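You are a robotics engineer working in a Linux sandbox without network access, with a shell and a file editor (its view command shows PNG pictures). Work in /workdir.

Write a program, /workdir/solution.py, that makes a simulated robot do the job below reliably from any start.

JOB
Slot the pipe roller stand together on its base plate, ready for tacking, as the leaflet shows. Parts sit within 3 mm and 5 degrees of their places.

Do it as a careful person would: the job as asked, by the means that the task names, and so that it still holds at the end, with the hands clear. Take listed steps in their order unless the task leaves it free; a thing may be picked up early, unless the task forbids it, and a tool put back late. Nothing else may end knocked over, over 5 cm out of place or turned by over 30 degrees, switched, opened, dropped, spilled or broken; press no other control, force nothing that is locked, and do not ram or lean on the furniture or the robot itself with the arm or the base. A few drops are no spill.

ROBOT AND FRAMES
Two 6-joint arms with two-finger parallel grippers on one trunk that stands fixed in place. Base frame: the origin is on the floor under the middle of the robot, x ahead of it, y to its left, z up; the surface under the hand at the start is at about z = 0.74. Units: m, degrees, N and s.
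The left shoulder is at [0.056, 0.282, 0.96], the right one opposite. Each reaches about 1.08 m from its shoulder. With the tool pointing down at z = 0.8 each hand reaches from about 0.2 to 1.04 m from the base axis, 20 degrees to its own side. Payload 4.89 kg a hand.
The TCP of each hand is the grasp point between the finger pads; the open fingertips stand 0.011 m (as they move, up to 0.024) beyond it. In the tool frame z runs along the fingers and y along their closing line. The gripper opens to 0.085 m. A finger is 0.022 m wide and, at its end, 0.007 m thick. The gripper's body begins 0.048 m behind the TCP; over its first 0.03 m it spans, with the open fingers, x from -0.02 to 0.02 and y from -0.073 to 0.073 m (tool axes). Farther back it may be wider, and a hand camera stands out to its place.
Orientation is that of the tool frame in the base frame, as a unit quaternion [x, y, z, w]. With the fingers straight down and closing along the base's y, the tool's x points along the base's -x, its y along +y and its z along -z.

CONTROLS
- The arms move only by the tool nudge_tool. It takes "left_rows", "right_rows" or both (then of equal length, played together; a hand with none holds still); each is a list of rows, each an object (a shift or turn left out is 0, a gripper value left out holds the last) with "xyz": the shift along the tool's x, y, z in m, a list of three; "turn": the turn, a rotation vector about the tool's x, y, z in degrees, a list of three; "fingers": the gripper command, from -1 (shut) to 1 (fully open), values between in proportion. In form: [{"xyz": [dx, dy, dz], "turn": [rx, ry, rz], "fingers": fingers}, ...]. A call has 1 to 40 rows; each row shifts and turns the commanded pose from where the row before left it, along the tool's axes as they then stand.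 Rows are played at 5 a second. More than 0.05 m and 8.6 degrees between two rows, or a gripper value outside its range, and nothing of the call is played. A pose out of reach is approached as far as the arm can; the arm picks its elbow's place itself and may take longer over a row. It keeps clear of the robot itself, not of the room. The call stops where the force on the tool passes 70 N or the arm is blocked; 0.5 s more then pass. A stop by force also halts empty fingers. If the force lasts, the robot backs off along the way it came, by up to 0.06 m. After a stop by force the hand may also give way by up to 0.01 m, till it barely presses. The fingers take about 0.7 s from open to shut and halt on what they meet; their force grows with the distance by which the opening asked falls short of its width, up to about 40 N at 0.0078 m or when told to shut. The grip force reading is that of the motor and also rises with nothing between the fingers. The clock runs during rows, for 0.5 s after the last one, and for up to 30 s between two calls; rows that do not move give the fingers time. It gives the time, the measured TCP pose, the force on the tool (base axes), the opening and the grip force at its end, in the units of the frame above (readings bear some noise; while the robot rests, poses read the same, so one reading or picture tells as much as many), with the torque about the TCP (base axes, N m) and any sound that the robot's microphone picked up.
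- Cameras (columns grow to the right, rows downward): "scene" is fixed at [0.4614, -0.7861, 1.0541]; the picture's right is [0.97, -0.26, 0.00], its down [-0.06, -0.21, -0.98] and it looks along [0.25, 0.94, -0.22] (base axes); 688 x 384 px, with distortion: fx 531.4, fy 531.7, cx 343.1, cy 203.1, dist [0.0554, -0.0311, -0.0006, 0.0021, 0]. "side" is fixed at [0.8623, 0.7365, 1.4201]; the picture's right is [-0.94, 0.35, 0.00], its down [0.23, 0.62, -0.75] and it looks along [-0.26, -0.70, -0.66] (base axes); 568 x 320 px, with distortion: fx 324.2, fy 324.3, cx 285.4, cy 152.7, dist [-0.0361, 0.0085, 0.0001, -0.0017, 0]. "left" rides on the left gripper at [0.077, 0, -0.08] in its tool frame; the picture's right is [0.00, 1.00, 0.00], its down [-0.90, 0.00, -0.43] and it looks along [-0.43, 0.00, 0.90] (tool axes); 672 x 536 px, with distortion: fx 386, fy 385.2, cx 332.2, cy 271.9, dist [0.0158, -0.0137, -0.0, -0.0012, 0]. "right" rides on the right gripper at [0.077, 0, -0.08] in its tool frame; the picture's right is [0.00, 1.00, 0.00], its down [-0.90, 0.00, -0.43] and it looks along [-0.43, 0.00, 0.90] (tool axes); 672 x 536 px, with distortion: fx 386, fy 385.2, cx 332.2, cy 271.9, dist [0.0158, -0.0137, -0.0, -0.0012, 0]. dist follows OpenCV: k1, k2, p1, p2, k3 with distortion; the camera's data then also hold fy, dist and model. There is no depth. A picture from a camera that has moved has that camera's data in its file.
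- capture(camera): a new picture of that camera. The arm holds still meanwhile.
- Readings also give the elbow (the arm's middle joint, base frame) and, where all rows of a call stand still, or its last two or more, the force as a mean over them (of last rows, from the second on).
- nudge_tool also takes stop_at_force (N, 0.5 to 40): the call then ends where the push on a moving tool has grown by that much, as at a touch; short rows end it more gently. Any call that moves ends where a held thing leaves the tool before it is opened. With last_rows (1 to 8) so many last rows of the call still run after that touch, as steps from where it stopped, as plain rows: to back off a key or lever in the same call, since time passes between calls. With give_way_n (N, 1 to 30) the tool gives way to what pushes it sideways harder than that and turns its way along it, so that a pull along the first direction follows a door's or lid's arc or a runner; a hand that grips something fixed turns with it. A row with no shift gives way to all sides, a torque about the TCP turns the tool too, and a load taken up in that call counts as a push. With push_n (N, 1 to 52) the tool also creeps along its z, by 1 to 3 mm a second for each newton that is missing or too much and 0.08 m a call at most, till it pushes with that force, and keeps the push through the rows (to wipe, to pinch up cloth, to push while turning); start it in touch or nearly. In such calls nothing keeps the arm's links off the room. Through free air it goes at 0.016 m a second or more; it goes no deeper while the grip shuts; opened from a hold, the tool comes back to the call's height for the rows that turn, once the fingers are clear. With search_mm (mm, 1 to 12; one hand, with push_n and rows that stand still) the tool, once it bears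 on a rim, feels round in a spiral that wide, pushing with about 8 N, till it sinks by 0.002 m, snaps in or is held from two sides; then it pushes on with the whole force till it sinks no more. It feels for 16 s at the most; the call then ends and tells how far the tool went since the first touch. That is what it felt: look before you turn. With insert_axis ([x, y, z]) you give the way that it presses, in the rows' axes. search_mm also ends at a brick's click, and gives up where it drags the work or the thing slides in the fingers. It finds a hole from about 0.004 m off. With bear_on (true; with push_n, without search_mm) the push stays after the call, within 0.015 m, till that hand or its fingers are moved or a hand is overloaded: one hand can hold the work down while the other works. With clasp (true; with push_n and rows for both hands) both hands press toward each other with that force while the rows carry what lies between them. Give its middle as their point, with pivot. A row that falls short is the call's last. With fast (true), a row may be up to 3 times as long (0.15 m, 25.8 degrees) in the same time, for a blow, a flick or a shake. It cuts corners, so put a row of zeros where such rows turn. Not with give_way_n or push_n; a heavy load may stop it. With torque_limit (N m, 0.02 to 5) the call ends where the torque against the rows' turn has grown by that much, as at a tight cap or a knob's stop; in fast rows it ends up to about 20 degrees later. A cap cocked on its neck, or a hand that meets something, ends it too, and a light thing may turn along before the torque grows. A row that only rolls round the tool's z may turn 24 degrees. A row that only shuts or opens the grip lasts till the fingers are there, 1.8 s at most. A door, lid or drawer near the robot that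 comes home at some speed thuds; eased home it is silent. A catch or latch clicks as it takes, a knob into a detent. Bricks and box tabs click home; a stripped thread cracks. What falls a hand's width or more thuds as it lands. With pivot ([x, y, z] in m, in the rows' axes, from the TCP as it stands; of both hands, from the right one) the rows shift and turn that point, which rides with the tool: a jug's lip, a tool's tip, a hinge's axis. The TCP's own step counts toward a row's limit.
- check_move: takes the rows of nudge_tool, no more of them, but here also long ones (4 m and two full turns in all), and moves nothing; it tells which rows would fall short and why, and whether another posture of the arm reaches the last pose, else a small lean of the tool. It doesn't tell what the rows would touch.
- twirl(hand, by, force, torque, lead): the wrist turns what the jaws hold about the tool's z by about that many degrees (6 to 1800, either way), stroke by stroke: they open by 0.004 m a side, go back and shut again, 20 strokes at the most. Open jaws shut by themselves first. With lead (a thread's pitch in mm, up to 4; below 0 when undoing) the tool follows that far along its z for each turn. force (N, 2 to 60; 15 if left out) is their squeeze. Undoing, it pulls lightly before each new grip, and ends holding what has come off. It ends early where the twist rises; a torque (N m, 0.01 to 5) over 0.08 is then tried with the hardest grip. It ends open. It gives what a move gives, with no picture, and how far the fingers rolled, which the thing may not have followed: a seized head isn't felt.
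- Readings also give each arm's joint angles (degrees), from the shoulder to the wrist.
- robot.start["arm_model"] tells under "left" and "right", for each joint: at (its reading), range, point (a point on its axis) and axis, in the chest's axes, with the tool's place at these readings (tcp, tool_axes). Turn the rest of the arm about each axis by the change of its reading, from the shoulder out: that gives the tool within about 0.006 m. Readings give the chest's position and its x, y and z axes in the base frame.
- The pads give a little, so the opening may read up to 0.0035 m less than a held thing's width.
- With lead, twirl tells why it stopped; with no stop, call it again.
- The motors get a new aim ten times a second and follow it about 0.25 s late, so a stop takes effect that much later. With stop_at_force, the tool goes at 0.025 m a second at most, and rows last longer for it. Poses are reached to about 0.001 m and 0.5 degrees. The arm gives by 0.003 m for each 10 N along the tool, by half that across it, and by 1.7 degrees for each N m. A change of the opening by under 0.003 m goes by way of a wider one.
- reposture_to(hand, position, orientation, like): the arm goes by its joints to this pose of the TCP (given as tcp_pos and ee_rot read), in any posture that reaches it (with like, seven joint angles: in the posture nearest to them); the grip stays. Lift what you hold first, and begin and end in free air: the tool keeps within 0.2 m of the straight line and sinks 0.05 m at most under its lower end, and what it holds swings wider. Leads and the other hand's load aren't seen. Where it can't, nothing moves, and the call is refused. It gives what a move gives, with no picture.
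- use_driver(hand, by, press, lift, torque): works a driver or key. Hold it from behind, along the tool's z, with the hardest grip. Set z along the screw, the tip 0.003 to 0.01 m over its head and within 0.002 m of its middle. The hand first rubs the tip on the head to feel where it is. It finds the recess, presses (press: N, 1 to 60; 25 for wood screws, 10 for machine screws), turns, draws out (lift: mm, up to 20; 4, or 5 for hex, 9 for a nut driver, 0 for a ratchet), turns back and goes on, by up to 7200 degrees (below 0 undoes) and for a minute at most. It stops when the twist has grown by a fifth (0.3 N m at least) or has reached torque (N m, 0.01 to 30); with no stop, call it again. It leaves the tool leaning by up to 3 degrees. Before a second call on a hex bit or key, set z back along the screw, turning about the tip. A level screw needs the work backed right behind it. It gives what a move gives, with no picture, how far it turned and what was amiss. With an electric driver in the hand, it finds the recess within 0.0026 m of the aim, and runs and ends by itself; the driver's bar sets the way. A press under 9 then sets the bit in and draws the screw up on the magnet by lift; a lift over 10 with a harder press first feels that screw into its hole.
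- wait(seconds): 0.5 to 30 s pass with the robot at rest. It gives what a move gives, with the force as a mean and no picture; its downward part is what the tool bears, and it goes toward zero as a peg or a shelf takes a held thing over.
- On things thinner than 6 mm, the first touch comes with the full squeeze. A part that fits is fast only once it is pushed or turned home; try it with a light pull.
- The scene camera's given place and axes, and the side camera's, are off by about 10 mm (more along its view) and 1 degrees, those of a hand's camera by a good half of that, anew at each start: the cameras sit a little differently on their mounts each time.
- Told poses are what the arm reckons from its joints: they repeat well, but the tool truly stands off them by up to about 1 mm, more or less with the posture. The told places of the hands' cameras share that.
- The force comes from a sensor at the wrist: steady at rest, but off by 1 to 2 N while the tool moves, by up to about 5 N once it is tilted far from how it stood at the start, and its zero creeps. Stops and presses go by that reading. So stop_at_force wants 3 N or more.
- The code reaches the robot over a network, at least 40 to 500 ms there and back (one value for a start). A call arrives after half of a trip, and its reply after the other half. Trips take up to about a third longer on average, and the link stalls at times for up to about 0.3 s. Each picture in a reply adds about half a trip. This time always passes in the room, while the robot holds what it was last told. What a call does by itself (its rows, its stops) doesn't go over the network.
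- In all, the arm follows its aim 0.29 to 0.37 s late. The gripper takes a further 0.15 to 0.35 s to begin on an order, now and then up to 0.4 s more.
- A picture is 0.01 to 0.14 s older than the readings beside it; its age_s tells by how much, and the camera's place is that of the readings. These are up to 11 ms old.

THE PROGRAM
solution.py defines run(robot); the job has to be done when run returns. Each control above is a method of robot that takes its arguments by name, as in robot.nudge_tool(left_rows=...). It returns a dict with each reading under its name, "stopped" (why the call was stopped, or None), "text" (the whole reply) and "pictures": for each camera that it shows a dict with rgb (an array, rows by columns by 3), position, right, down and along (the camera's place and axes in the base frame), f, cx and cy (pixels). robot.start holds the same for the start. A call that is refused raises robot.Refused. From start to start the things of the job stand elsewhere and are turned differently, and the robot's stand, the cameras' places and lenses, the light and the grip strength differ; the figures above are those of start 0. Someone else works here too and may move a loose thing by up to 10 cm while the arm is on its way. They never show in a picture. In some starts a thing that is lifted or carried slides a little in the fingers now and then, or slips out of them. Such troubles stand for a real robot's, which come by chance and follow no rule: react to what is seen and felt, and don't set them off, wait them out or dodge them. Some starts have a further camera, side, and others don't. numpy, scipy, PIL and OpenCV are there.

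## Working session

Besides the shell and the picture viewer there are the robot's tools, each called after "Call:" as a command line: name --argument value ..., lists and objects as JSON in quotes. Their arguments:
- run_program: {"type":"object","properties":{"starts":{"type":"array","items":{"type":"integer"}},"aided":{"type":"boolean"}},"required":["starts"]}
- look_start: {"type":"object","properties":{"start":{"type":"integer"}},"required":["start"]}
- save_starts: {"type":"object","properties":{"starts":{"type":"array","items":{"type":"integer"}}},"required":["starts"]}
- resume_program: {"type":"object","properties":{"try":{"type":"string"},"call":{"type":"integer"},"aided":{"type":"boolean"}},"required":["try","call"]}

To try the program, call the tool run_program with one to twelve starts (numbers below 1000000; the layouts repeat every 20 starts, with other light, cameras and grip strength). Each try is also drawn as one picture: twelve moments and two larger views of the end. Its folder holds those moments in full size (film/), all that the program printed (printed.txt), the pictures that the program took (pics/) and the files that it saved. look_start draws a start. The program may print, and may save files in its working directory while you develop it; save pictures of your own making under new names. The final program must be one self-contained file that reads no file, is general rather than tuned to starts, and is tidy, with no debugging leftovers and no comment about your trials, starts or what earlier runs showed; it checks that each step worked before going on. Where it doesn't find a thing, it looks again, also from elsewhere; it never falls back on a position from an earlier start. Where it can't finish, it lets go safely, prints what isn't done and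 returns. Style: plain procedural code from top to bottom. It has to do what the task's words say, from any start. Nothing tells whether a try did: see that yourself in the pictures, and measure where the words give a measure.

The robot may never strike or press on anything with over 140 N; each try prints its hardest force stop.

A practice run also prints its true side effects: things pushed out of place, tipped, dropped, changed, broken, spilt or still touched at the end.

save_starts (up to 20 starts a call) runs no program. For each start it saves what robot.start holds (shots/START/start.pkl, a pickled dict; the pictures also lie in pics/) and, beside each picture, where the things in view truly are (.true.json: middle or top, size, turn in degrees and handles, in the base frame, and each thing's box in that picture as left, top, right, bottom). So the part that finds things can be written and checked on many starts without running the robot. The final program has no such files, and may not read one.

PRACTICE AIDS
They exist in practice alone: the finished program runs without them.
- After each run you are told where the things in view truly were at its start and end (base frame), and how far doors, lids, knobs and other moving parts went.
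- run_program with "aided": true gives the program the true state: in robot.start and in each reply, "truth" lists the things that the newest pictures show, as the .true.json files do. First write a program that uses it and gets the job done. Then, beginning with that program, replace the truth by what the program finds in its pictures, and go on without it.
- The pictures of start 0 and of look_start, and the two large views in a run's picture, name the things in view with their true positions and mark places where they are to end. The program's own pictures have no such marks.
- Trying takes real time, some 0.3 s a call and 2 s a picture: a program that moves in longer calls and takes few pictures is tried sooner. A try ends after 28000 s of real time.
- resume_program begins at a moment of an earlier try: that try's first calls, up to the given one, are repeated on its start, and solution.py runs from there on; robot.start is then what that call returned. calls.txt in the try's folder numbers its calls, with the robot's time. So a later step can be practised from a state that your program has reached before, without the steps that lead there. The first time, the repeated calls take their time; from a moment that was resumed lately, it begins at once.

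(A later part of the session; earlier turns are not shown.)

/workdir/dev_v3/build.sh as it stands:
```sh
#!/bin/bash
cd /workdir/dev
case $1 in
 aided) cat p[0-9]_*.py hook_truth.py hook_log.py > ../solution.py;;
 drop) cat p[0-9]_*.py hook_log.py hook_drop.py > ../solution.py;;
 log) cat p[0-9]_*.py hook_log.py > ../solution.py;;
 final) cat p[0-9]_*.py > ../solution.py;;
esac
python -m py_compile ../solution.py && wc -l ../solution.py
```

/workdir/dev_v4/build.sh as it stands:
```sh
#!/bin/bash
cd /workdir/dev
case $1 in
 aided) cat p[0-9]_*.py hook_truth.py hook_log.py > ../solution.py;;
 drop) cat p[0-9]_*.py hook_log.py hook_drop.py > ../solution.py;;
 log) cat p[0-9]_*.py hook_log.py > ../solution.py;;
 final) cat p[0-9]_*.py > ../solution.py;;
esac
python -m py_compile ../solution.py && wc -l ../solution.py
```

```bash
cd /workdir/dev; wc -l *.py; cat build.sh; cat p1_shapes.py
```

```text
    43 base.py
    33 cases.py
    23 geo.py
    25 hook_drop.py
    34 hook_edge.py
    92 hook_log.py
    39 hook_truth.py
    56 lib.py
     9 mont.py
   171 p1_shapes.py
   187 p2_see.py
   247 p3_arm.py
   437 p4_find.py
   222 p5_plan.py
   260 p6_job.py
    21 t1.py
    10 t2.py
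    12 t3.py
     8 t4.py
    14 t_base.py
    33 t_cal.py
    16 t_cal2.py
    19 t_cand.py
    38 t_dim.py
     7 t_dim2.py
    22 t_fall.py
    22 t_flat.py
    20 t_handle.py
    39 t_held2.py
    23 t_hold.py
    32 t_nut.py
    16 t_plan.py
    12 t_slide.py
    24 t_still.py
  2266 total
#!/bin/bash
cd /workdir/dev
case $1 in
 aided) cat p[0-9]_*.py hook_truth.py hook_log.py > ../solution.py;;
 edge) cat p[0-9]_*.py hook_log.py hook_edge.py > ../solution.py;;
 drop) cat p[0-9]_*.py hook_log.py hook_drop.py > ../solution.py;;
 log) cat p[0-9]_*.py hook_log.py > ../solution.py;;
 final) cat p[0-9]_*.py > ../solution.py;;
esac
python -m py_compile ../solution.py && wc -l ../solution.py
"""Slots the pipe roller stand together: nuts, cheeks, webs, rollers, handles."""
from itertools import product

import cv2
import numpy as np
from scipy.fft import fftn, ifftn
from scipy.optimize import least_squares, linear_sum_assignment
from scipy.spatial.transform import Rotation

MM = 0.001


# ---------------------------------------------------------------- poses

def pose(x=0.0, y=0.0, z=0.0, yaw=0.0, pitch=0.0, roll=0.0):
    """A 4 x 4 pose from metres and degrees."""
    T = np.eye(4)
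    T[:3, :3] = Rotation.from_euler("ZYX", [yaw, pitch, roll], degrees=True).as_matrix()
    T[:3, 3] = x, y, z
    return T


def from_vector(v):
    """The pose (or stack of poses) of a shift and a rotation vector."""
    v = np.asarray(v, float)
    T = np.zeros(v.shape[:-1] + (4, 4))
    T[..., :3, :3] = Rotation.from_rotvec(v[..., 3:]).as_matrix()
    T[..., :3, 3] = v[..., :3]
    T[..., 3, 3] = 1
    return T


def to_vector(T):
    return np.r_[T[:3, 3], Rotation.from_matrix(T[:3, :3]).as_rotvec()]


def spread(x, y, z, rx, ry, rz):
    """Uncertainties of a pose, from millimetres and degrees."""
    return np.r_[np.array([x, y, z]) * MM, np.radians([rx, ry, rz])]


def inv(T):
    return np.linalg.inv(T)


def apply(T, points):
    return np.asarray(points) @ T[:3, :3].T + T[:3, 3]


def unit(v):
    return v / np.maximum(np.linalg.norm(v, axis=-1, keepdims=True), 1e-12)


def yaw_of(T):
    return np.degrees(np.arctan2(T[1, 0], T[0, 0]))


def lean_of(T):
    return np.degrees(np.arccos(np.clip(T[2, 2], -1, 1)))


def raised(T, height):
    return pose(z=height) @ T


def gap(A, B):
    """Distance (m) and angle (degrees) between two poses."""
    v = to_vector(inv(A) @ B)
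    return np.linalg.norm(v[:3]), np.degrees(np.linalg.norm(v[3:]))


# ---------------------------------------------------------------- the parts' shapes (drawn in mm)

def box(x, y, length, width):
    return np.array([[-1, -1], [1, -1], [1, 1], [-1, 1]]) * [length / 2, width / 2] + [x, y]


def ring(x, y, diameter, corners=16, turn=0.0):
    a = np.radians(turn) + np.arange(corners) * 2 * np.pi / corners
    return np.c_[np.cos(a), np.sin(a)] * diameter / 2 + [x, y]


def mirrored(half):
    half = np.array(half, float)
    return np.vstack([half, half[::-1] * [-1, 1]])


def prism(outline, low, high, holes=(), frame=np.eye(4), step=2.5):
    """An outline extruded along the frame's z: a raster to block sight lines, and its edges."""
    corner = outline.min(0)
    raster = np.zeros(np.ceil((outline.max(0) - corner) * 4).astype(int)[::-1] + 1, np.uint8)
    solid = {"frame": frame, "raster": raster,
             "low": np.r_[corner, low] * MM, "high": np.r_[outline.max(0), high] * MM}
    points, tangents, outward = [], [], []
    for k, loop in enumerate([outline] + [hole[::-1] for hole in holes]):
        cv2.fillPoly(raster, [np.round((loop - corner) * 4).astype(np.int32)], int(k == 0))
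        if step is None:
            return solid
        sides = np.roll(loop, -1, 0) - loop
        for start, side, before in zip(loop, sides, np.roll(sides, 1, 0)):
            length = np.linalg.norm(side)
            count = max(1, round(length / step))
            tangent = np.r_[side / length, 0]
            normal = np.array([tangent[1], -tangent[0], 0])
            for level, face in ((low, -1), (high, 1)):
                for i in range(count):
                    points.append(np.r_[start + side * (i + 0.5) / count, level])
                    tangents.append(tangent)
                    outward.append(normal + [0, 0, face])
            if unit(before) @ tangent[:2] < 0.87:
                count = max(2, round((high - low) / step))
                for i in range(count):
                    points.append(np.r_[start, low + (high - low) * (i + 0.5) / count])
                    tangents.append([0, 0, 1])
                    outward.append(normal + np.r_[unit(before)[::-1] * [1, -1], 0])
    return dict(solid, points=apply(frame, np.array(points) * MM),
                tangents=np.array(tangents) @ frame[:3, :3].T,
                outward=unit(np.array(outward)) @ frame[:3, :3].T)


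def tube(path, diameter, step=2.5, glint=0):
    """A round bar along a path, or the glint that runs this high over a level one. Its outline depends on the eye."""
    path = np.array(path, float)
    points, tangents = [], []
    for a, b in zip(path[:-1], path[1:]):
        count = max(1, round(np.linalg.norm(b - a) / step))
        points += [a + (b - a) * (i + 0.5) / count for i in range(count)]
        tangents += [unit(b - a)] * count
    return {"axis": np.array(points) * MM, "tangents": np.array(tangents), "radius": diameter / 2 * MM,
            "glint": glint * MM}


UPRIGHT = pose(roll=90)
ENDWISE = pose(pitch=90)
NUT_HOLES = [(x, y) for x in (-122, 122) for y in (-59, 59)]
PLATE_HOLES = ([ring(x, y, 14.4) for x, y in NUT_HOLES]
               + [ring(x, y, 8.8, 12) for x in (-122, 122) for y in (-24, 24)]
               + [box(x, y, 24.7, 5.7) for x in (-48, 48) for y in (-28, 28)]
               + [box(x, y, 5.7, 16.7) for x in (-80, 0, 80) for y in (-54, 54)])
CHEEK = mirrored([(36, 0), (36, -5.6), (37.4, -7), (58.6, -7), (60, -5.6), (60, 0), (95, 0), (95, 41),
                  (92, 44), (85.4, 44), (82.9, 41), (82.9, 21.7), (77.1, 21.7), (77.1, 41), (74.6, 44),
                  (64, 68), (57, 68), (54.5, 64), (54.5, 49), (41.5, 49), (41.5, 64), (39, 68),
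                  (32.5, 68), (5.4, 44), (2.9, 41), (2.9, 21.7)])
WEB = mirrored([(23.1, 0), (25.1, 2.7), (25.1, 22.3), (30.9, 22.3), (30.9, 2.7), (32.9, 0), (46, 0),
                (46, -5.6), (47.4, -7), (60.6, -7), (62, -5.6), (62, 0), (68, 0), (68, 10), (36, 44)])
LOOP = mirrored([(24, 7)] + [(10 + 14 * np.cos(a), 41 + 14 * np.sin(a)) for a in np.linspace(0, np.pi / 2, 9)])

# Every part's origin is on the level where it seats, with z up and y the way that the fingers close on it.
SHAPES = {
    "plate": [prism(box(0, 0, 290, 160), -8, 0, PLATE_HOLES, step=4)],
    "nut": [prism(ring(0, 0, 21.94, 6), 0, 11, [ring(0, 0, 10, 24)], step=1.2),
            prism(ring(0, 0, 13.6, 24), -4, 0, [ring(0, 0, 10, 24)])],
    "cheek": [prism(CHEEK, -2.5, 2.5, frame=UPRIGHT, step=1.7)],
    "web": [prism(WEB, -2.5, 2.5, frame=UPRIGHT, step=1.7)],
    "roller": [prism(ring(0, 0, 50, 48), -21.5, 21.5, frame=ENDWISE),
               prism(ring(0, 0, 47, 48), -23, 23, frame=ENDWISE),
               prism(ring(0, 0, 12, 24), -37.5, 37.5, frame=ENDWISE),
               tube([(-21.5, 0, 0), (21.5, 0, 0)], 50, 1.5),
               tube([(23, 0, 0), (37, 0, 0)], 12, 1), tube([(-37, 0, 0), (-23, 0, 0)], 12, 1)],
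    "handle": [tube([(x, 0, z) for x, z in LOOP], 10, 1.5), tube([(x, 0, z) for x, z in LOOP], 2.8, 2, glint=2.9),
               prism(np.vstack([mirrored([(28, 0), (28, 46), (23, 55), (14, 59)]),
                                mirrored([(20, 0), (20, 44), (13, 51)])[::-1]]), -3.5, 3.5,
                     frame=UPRIGHT, step=None)]
              + [prism(ring(x, 0, 15, 24), 0, 2) for x in (-24, 24)]
              + [tube([(x, 0, -6.5), (x, 0, -0.5)], 8, 1) for x in (-24, 24)],
    "rack": [prism(box(0, 0, 170, 212), -10, 0, step=4)]
            + [prism(box(0, 42 * i + side, 160, 8), 0, 12, step=6) for i in range(-2, 3) for side in (-7, 7)],
    "board": [prism(box(0, 0, 220, 220), -12, 0, step=4)],
    "leaflet": [prism(box(0, 150, 420, 300), -depth, 0, frame=pose(z=6 * MM, roll=60), step=step)
                for depth, step in ((1, 6), (150, None))],
}
```

```bash
cd /workdir/dev; cat p2_see.py
```

```text
# ---------------------------------------------------------------- fitting shapes to pictures

def project(view, points):
    """Pixels of points in the base frame."""
    c = (points - view["camera"][:3, 3]) @ view["camera"][:3, :3]
    depth = np.maximum(c[..., 2], 0.01)
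    x, y = np.clip(c[..., 0] / depth, -1.5, 1.5), np.clip(c[..., 1] / depth, -1.5, 1.5)
    fx, fy, cx, cy, k1, k2, p1, p2, k3 = view["lens"]
    r = np.minimum(x * x + y * y, 1.6)
    s = 1 + r * (k1 + r * (k2 + r * k3))
    return np.stack([fx * (x * s + 2 * p1 * x * y + p2 * (r + 2 * x * x)) + cx,
                     fy * (y * s + p1 * (r + 2 * y * y) + 2 * p2 * x * y) + cy], -1)


def hidden(eye, points, things):
    """Which points lie behind one of the things, given as (kind, pose), as seen from the eye."""
    blocked = np.zeros(len(points), bool)
    for kind, T in things:
        for solid in SHAPES[kind]:
            if "raster" not in solid:
                continue
            back = inv(T @ solid["frame"])
            start = apply(back, points)
            ray = apply(back, eye) - start
            ray[np.abs(ray) < 1e-9] = 1e-9
            a, b = (solid["low"] - start) / ray, (solid["high"] - start) / ray
            near = np.maximum(np.minimum(a, b).max(1), 0)
            far = np.minimum(np.maximum(a, b).min(1), 1)
            hit = np.flatnonzero((near < far) & ~blocked)
            t = near[hit, None] + (far - near)[hit, None] * np.linspace(0.02, 0.98, 24)
            cell = (start[hit, None, :2] + t[..., None] * ray[hit, None, :2] - solid["low"][:2]) * 4 / MM
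            cell = np.round(cell).astype(int)
            blocked[hit] = solid["raster"][cell[..., 1], cell[..., 0]].any(1)
    return blocked


def edges_from(eye, kind, T, others=()):
    """Points and tangents, in the part's frame, of those of its edges that can be seen from the eye."""
    points, tangents, outward = [], [], []
    for solid in SHAPES[kind]:
        if "axis" in solid:
            shown = np.abs(solid["tangents"] @ T[2, :3]) < (0.5 if solid["glint"] else 2)
            axis, along = solid["axis"][shown] + solid["glint"] * T[2, :3], solid["tangents"][shown]
            toward = unit(apply(inv(T), eye) - axis)
            for side in (unit(np.cross(along, toward)), unit(np.cross(toward, along))):
                points.append(axis + solid["radius"] * side)
                tangents.append(along)
                outward.append(15 * toward if solid["glint"] else side)
        elif "points" in solid:
            points.append(solid["points"])
            tangents.append(solid["tangents"])
            outward.append(solid["outward"])
    points, tangents, outward = np.vstack(points), np.vstack(tangents), np.vstack(outward)
    keep = ~hidden(eye, apply(T, points + 0.4 * MM * outward), [(kind, T)] + list(others))
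    return points[keep], tangents[keep]


def visible_edges(view, kind, T, others=()):
    points, tangents = edges_from(view["camera"][:3, 3], kind, T, others)
    keep = in_view(view, apply(T, points)) if len(points) else []
    return points[keep], tangents[keep]


def lookup(image, pixels, outside=0):
    pixels = pixels.astype(np.float32)
    flat = pixels.reshape(len(pixels), -1, 2)
    values = cv2.remap(image, flat[..., 0], flat[..., 1], cv2.INTER_LINEAR, borderValue=outside)
    return values.reshape(pixels.shape[:-1] + image.shape[2:])


def in_view(view, points):
    return lookup(view["free"], project(view, points)) > 0.99


def picture_normals(view, points, tangents):
    pixels = project(view, points)
    along = unit(project(view, points + 0.2 * MM * tangents) - pixels)
    return pixels, along[:, ::-1] * [1, -1]


def edge_profiles(view, pixels, normals, reach):
    """Edge strength along each normal, in half-pixel steps out to the reach."""
    offsets = np.arange(-2 * reach - 1, 2 * reach + 2) / 2
    along = normals[:, ::-1] * [1, -1]
    grid = (pixels[:, None, None] + offsets[None, :, None, None] * normals[:, None, None]
            + np.array([-1.2, 0, 1.2])[None, None, :, None] * along[:, None, None])
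    values = lookup(view["image"], grid).mean(2)
    slope = np.linalg.norm(values[:, 2:] - values[:, :-2], axis=2)
    free = lookup(view["free"], grid[:, 1:-1, 1]) > 0.99
    return offsets[1:-1], slope * free / lookup(view["level"], pixels, 255)[:, None]


def nearest_edges(view, pixels, normals, width):
    """For each model point, the offset to the picture's likeliest edge and how clear that is."""
    offsets, strength = edge_profiles(view, pixels, normals, int(2.5 * width + 2))
    left, middle, right = strength[:, :-2], strength[:, 1:-1], strength[:, 2:]
    peak = (middle > left) & (middle >= right) & (left > 0) & (right > 0)
    clear = peak * middle ** 2 / (middle ** 2 + view["faint"] ** 2)
    rows = np.arange(len(pixels))
    best = (clear * middle ** 0.3 * np.exp(-0.5 * (offsets[1:-1] / width) ** 2)).argmax(1)
    left, middle, right = left[rows, best], middle[rows, best], right[rows, best]
    fine = 0.25 * (right - left) / np.maximum(2 * middle - left - right, 1e-9)
    return offsets[1:-1][best] + np.clip(fine, -0.25, 0.25), clear[rows, best]


def refine(views, kind, T, doubt, others=(), widths=(4, 3, 2, 1.5, 1, 1), prior=None):
    """Fits a part's pose to its edges. doubt: how far it may lie from the prior, in its own axes.

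    Returns the pose, the share of its edges that were found, and the fit's information matrix.
    """
    prior = T if prior is None else prior
    doubt = np.maximum(doubt, 1e-7)
    share, information = 0.0, np.zeros((6, 6))
    for k, width in enumerate(widths):
        if k % 2 == 0:
            edges = [visible_edges(view, kind, T, others) for view in views]
        rows, offsets, weights = [], [], []
        for view, (points, tangents) in zip(views, edges):
            if len(points) < 6:
                continue
            pixels, normals = picture_normals(view, apply(T, points), tangents @ T[:3, :3].T)
            offset, clear = nearest_edges(view, pixels, normals, width)
            moved = [project(view, apply(T @ from_vector(step), points)) for step in 1e-5 * np.eye(6)]
            rows.append(((np.array(moved) - pixels) * normals).sum(2).T / 1e-5)
            offsets.append(offset)
            weights.append(clear)
        if not rows:
            break
        J, offset, clear = np.vstack(rows), np.concatenate(offsets), np.concatenate(weights)
        step = np.zeros(6)
        for _ in range(4):
            miss = offset - J @ step
            weight = clear / (1 + (miss / (0.7 * width)) ** 2) ** 2 / (1.5 * width) ** 2
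            information = J.T @ (J * weight[:, None])
            step = np.linalg.solve(information + np.diag(doubt ** -2),
                                   J.T @ (weight * offset) - to_vector(inv(prior) @ T) / doubt ** 2)
        T = T @ from_vector(step)
        share = float(np.mean(clear * (np.abs(offset - J @ step) < 1.2)))
    return T, share, information


def edge_field(image, level, faint):
    """The direction of the picture's edges as doubled angles, of length 1 where an edge is clear."""
    gx, gy = cv2.Sobel(image, -1, 1, 0, scale=1 / 8), cv2.Sobel(image, -1, 0, 1, scale=1 / 8)
    xx, xy, yy = (gx * gx).sum(2), (gx * gy).sum(2), (gy * gy).sum(2)
    return np.dstack([xx - yy, 2 * xy]) / (xx + yy + (faint * level) ** 2)[..., None]


def shifts(x=(0,), y=(0,), z=(0,), rx=(0,), ry=(0,), rz=(0,)):
    """All combinations of these shifts (mm) and turns (degrees), as poses."""
    return from_vector(np.stack(np.meshgrid(x, y, z, rx, ry, rz), -1).reshape(-1, 6) * spread(1, 1, 1, 1, 1, 1))


def match(view, points, tangents, poses, blur=0.8):
    """How well the picture's edges run along these model edges, for each pose of a stack."""
    field = cv2.GaussianBlur(view["field"] * view["free"][..., None], (0, 0), blur)
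    ends = np.vstack([points, points + 0.2 * MM * tangents])
    scores = []
    for part in np.array_split(poses, len(poses) * len(ends) // 300000 + 1):
        pixels = project(view, ends @ part[:, :3, :3].transpose(0, 2, 1) + part[:, None, :3, 3])
        dx, dy = np.moveaxis(unit(pixels[:, len(points):] - pixels[:, :len(points)]), 2, 0)
        found = lookup(field, pixels[:, :len(points)])
        scores.append((found[..., 0] * (dy * dy - dx * dx) - found[..., 1] * 2 * dx * dy).mean(1))
    return np.concatenate(scores)


def best_of(fits):
    return max(fits, key=lambda fit: fit[1], default=(None, 0))


def locate(view, kind, T, steps, doubt, others=(), tries=3):
    """Fits a part that lies at T or some of the steps away from it. Returns its pose and the share of edges found."""
    points, tangents = visible_edges(view, kind, T, others)
    if len(points) < 12:
        return T, 0.0
    sparse = slice(None, None, len(points) // 200 + 1)
    poses = T @ steps
    scores = match(view, points[sparse], tangents[sparse], poses)
    corners = project(view, points[::len(points) // 8] @ poses[:, :3, :3].transpose(0, 2, 1) + poses[:, None, :3, 3])
    fits = []
    for _ in range(tries):
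        best = scores.argmax()
        fits.append(refine([view], kind, poses[best], doubt, others, (2.5, 2, 1.5, 1, 1, 1), T)[:2])
        scores[np.linalg.norm(corners - corners[best], axis=2).max(1) < 6] = -1
    return best_of(fits)
```

```bash
cd /workdir/dev; cat p3_arm.py
```

```text
# ---------------------------------------------------------------- the arms

HANDS = ("left", "right")
DOWN = pose(pitch=180)
FULL_OPENING = 0.085
cell = {}


def of_kind(kind):
    return [thing for thing in cell["things"] if thing["kind"] == kind]


def scenery(*left_out):
    """The kinds and poses of all known things but these."""
    return [(thing["kind"], thing["pose"]) for thing in cell["things"]
            if not any(thing is other for other in left_out)]


def tip_depth(opening):
    """How far the fingertips stand beyond the TCP at this opening."""
    return np.sqrt(0.057 ** 2 - (opening / 2 - 0.006) ** 2) - 0.0328


def hand_blocks(opening):
    """The gripper as blocks in the tool frame, each as its least and greatest x, y and z."""
    half, tip = opening / 2 / MM, tip_depth(opening) / MM
    knuckle = 63 + 0.28 * half
    finger = [((-11, half, tip - 38), (11, half + 7, tip)),
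              ((-8, half + 7, tip - 40), (8, half + 13.5, tip - 6)),
              ((-16, half + 1, tip - 50), (16, half + 33, tip - 40)),
              ((-20, 0.6 * half + 3, tip - 65), (20, (half + 36 + knuckle) / 2, tip - 50))]
    blocks = finger + [((a[0], -b[1], a[2]), (b[0], -a[1], b[2])) for a, b in finger]
    blocks += [((-20, -knuckle, -100), (20, knuckle, tip - 65)), ((-55, -20, -122), (-20, 20, -83)),
               ((-40, -40, -200), (40, 40, -100)), ((60, -20, -118), (100, 20, -80))]
    return np.array(blocks) * MM


def hand_points(opening):
    """Points over the outside of the gripper, in the tool frame."""
    points = []
    for k, (low, high) in enumerate(hand_blocks(opening)):
        spacing = 4.5 * MM if k in (0, 1, 4, 5) else 10 * MM
        axes = [np.linspace(a, b, int((b - a) / spacing) + 2) for a, b in zip(low, high)]
        grid = np.stack(np.meshgrid(*axes), -1).reshape(-1, 3)
        points.append(grid[((grid == low) | (grid == high)).any(1)])
    return np.vstack(points)


def solve_arm(hand, targets):
    """Joint angles (degrees) for a stack of tool poses, and how much room each leaves to the arm's limits."""
    model = cell["robot"].start["arm_model"][hand]
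    joints = [j for j, axis in enumerate(model["axis"]) if any(axis)]
    rest, limits = np.radians(model["at"])[joints], np.radians(model["range"])[joints]
    axes, points = unit(np.array(model["axis"])[joints]), np.array(model["point"])[joints]
    chest, home = np.eye(4), np.eye(4)
    chest[:3, :3] = np.transpose(cell["robot"].start["chest axes"])
    chest[:3, 3] = cell["robot"].start["chest position"]
    home[:3, :3], home[:3, 3] = np.transpose(model["tool_axes"]), model["tcp"]
    targets = inv(chest) @ np.reshape(targets, (-1, 4, 4))
    q = np.tile(rest, (len(targets), 1))
    turn = np.linalg.inv(home[:3, :3]) @ targets[:, :3, :3]
    q[:, -1] += np.arctan2(turn[:, 1, 0], turn[:, 0, 0]) * (axes[-1] @ home[:3, 2])
    for _ in range(24):
        T = np.tile(np.eye(4), (len(q), 1, 1))
        lines = []
        for j in range(len(joints)):
            lines.append((T[:, :3, :3] @ axes[j], T[:, :3, :3] @ points[j] + T[:, :3, 3]))
            screw = from_vector(np.c_[np.zeros((len(q), 3)), (q[:, j, None] - rest[j]) * axes[j]])
            screw[:, :3, 3] = points[j] - screw[:, :3, :3] @ points[j]
            T = T @ screw
        T = T @ home
        twist = Rotation.from_matrix(targets[:, :3, :3] @ T[:, :3, :3].transpose(0, 2, 1)).as_rotvec()
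        error = np.c_[targets[:, :3, 3] - T[:, :3, 3], twist]
        J = np.stack([np.c_[np.cross(axis, T[:, :3, 3] - point), axis] for axis, point in lines], 1)
        step = np.linalg.solve(J @ J.transpose(0, 2, 1) + 1e-4 * np.eye(6), J @ error[..., None])[..., 0]
        q += step / np.maximum(1, np.abs(step).max(1, keepdims=True) / 0.4)
        q[:, :-1] = np.clip(q[:, :-1], limits[:-1, 0] + 0.03, limits[:-1, 1])
    q[:, -1] = (q[:, -1] + np.pi) % (2 * np.pi) - np.pi
    room = np.degrees(np.minimum(q - limits[:, 0], limits[:, 1] - q))
    room[:, -1] = 5 * room[:, -1] + 10
    return np.degrees(q), np.where(np.linalg.norm(error, axis=1) < 1e-3, room.min(1), -1)


def behind_leaflet(points, margin=0.0):
    """Which points lie behind the leaflet's foot, or within a margin of that."""
    behind = np.zeros(np.shape(points)[:-1], bool)
    for leaflet in of_kind("leaflet"):
        local = apply(inv(leaflet["pose"]), points)
        behind |= (local[..., 1] > -margin) & (np.abs(local[..., 0]) < 0.21 + 6 * margin)
    return behind


def within_reach(hand, T, room=22):
    """The pose, drawn in toward the shoulder as far as the arm needs and until in front of the leaflet."""
    inward = unit(np.r_[np.array(cell["robot"].start["arm_model"][hand]["point"][0][:2]) - T[:2, 3], 0])
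    choices = np.array([pose(*(inward * shift)) @ T for shift in np.arange(0, 0.4, 0.01)])
    good = (solve_arm(hand, choices)[1] >= room) & ~behind_leaflet(choices[:, :3, 3], 0.03)
    return choices[good.argmax()]


def tool(hand):
    T = np.eye(4)
    T[:3, :3] = Rotation.from_quat(cell["reading"][hand + "_ee_rot"]).as_matrix()
    T[:3, 3] = cell["reading"][hand + "_tcp_pos"]
    return T


def opening_of(hand):
    return cell["reading"][hand + "_gripper_width"]


def play(hand, rows, aim, **options):
    """Plays rows that end at the aim and keeps track of the commanded pose. Tells why they stopped, if so."""
    for first in range(0, len(rows), 40):
        try:
            cell["reading"] = cell["robot"].nudge_tool(**{hand + "_rows": rows[first:first + 40]}, **options)
        except cell["robot"].Refused as refusal:
            cell["reading"] = dict(cell["reading"], stopped=f"refused: {refusal}")
        if cell["reading"]["stopped"]:
            break
    distance, angle = gap(aim, tool(hand))
    astray = cell["reading"]["stopped"] or distance > 1.5 * MM or angle > 0.8
    cell["aim"][hand] = aim @ from_vector(to_vector(inv(aim) @ tool(hand)) * (1 if astray else 0.25))
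    return cell["reading"]["stopped"]


def swing_and_yaw(T):
    """Splits a tool's orientation into its lean from straight down and its turn about the vertical."""
    axis = np.cross([0, 0, -1], T[:3, 2])
    swing = unit(axis) * np.arccos(np.clip(-T[2, 2], -1, 1))
    return swing, yaw_of(from_vector(np.r_[0, 0, 0, -swing]) @ T @ DOWN)


def move(hand, target, step=0.035, **options):
    """Moves the tool in a straight line, easing in and out, and rolls the way that the wrist allows."""
    start = cell["aim"][hand]
    (swing0, yaw0), (swing1, yaw1) = swing_and_yaw(start), swing_and_yaw(target)
    turn = (yaw1 - yaw0 + 180) % 360 - 180
    if abs(turn) > 20 or gap(start, target)[0] > 0.1:
        angles = solve_arm(hand, target)[0][0]
        now = cell["reading"][hand + "_joint angles"]
        wrist = (angles[-1] - now[-1] - angles[0] + now[0]) * (1 if hand == "left" else -1)
        turn += 360 * round((wrist - turn) / 360)
    shift = target[:3, 3] - start[:3, 3]
    count = max(np.linalg.norm(shift) / step, (abs(turn) + np.degrees(np.linalg.norm(swing1 - swing0))) / 8)
    pace = np.ones(int(count) + 1)
    if not options:
        pace = np.r_[0.3, 0.7, pace[1:], 0.6, 0.3, 0.1, 0] if count > 0.5 else np.r_[1, 0]
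    rows, before = [], start
    for s in np.cumsum(pace) / pace.sum():
        T = from_vector(np.r_[start[:3, 3] + s * shift, swing0 + s * (swing1 - swing0)])
        T = T @ pose(yaw=yaw0 + s * turn) @ DOWN
        row = to_vector(inv(before) @ T)
        rows.append({"xyz": row[:3].tolist(), "turn": np.degrees(row[3:]).tolist()})
        before = T
    return play(hand, rows, target, **options)


def set_fingers(hand, opening):
    rows = [{"fingers": float(np.clip(2 * opening / FULL_OPENING - 1, -1, 1))}]
    play(hand, rows, cell["aim"][hand])
    return opening_of(hand)


def at_height(T, z):
    return raised(T, z - T[2, 3])


def other_hand(hand):
    return HANDS[hand == "left"]


def travel(hand, target):
    """Sends the other hand out of the way, then crosses to the target. Tells why it stopped, if so."""
    if not cell["parked"][other_hand(hand)]:
        park(other_hand(hand))
    cell["parked"][hand] = False
    return cross(hand, target)


def cross(hand, target):
    """Goes up until clear of the parts, across, and down to the target."""
    start, safe = cell["aim"][hand], cell["table"] + 0.17
    distance, angle = gap(at_height(start, 0), at_height(target, 0))
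    way = [within_reach(hand, at_height(T, safe), 12) for T in (start, target)
           if T[2, 3] < safe - 0.01 and (distance > 0.015 or angle > 10)]
    for T in way + [target]:
        if move(hand, T):
            return cell["reading"]["stopped"]


def park(hand):
    """Takes a hand out of the other's way."""
    cross(hand, pose(0.45, 0.5 if hand == "left" else -0.5, cell["table"] + 0.28) @ DOWN)
    cell["parked"][hand] = True


# ---------------------------------------------------------------- the hand cameras

def camera_of(picture):
    T = np.eye(4)
    T[:3, :3] = Rotation.from_matrix(np.c_[picture["right"], picture["down"], picture["along"]]).as_matrix()
    T[:3, 3] = picture["position"]
    return T


def make_view(hand, picture, T, opening):
    """A hand camera's picture with its tool pose, ready for fitting."""
    image = cv2.GaussianBlur(picture["rgb"].astype(np.float32), (0, 0), 0.7)
    view = {"hand": hand, "tool": T, "opening": opening, "image": image, "faint": 0.06,
            "lens": [picture["f"], picture.get("fy", picture["f"]), picture["cx"], picture["cy"],
                     *picture.get("dist", np.zeros(5))],
            "level": cv2.GaussianBlur(image.mean(2), (0, 0), 5) + 12}
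    view["field"] = edge_field(image, view["level"], view["faint"])
    place_camera(view)
    return view


def place_camera(view):
    """Sets a view's camera from the best known mount, and masks the fingers out."""
    hand = view["hand"]
    view["camera"] = view["tool"] @ cell["mount"][hand]
    margin = (0.7 if cell["calibrated"][hand] else 9) * MM
    free = np.zeros(view["level"].shape, np.uint8)
    free[3:-3, 3:-3] = 1
    for low, high in hand_blocks(view["opening"])[:9]:
        low = np.maximum(low - margin, [-1, -1, -0.075])
        corners = np.stack(np.meshgrid(*zip(low, high + margin)), -1).reshape(-1, 3)
        pixels = project(view, apply(view["tool"], corners))
        cv2.fillConvexPoly(free, cv2.convexHull(pixels.round().astype(np.int32)), 0)
    view["free"] = free.astype(np.float32)


def look(hand):
    picture = cell["robot"].capture(camera=hand)["pictures"][hand]
    return make_view(hand, picture, tool(hand), opening_of(hand))


def begin(robot):
    cell.clear()
    cell.update(robot=robot, reading=robot.start, table=0.74, things=[])
    cell["aim"] = {hand: tool(hand) for hand in HANDS}
    cell["mount"] = {hand: inv(tool(hand)) @ camera_of(robot.start["pictures"][hand]) for hand in HANDS}
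    cell["calibrated"] = dict.fromkeys(HANDS, False)
    cell["parked"] = dict.fromkeys(HANDS, False)
```

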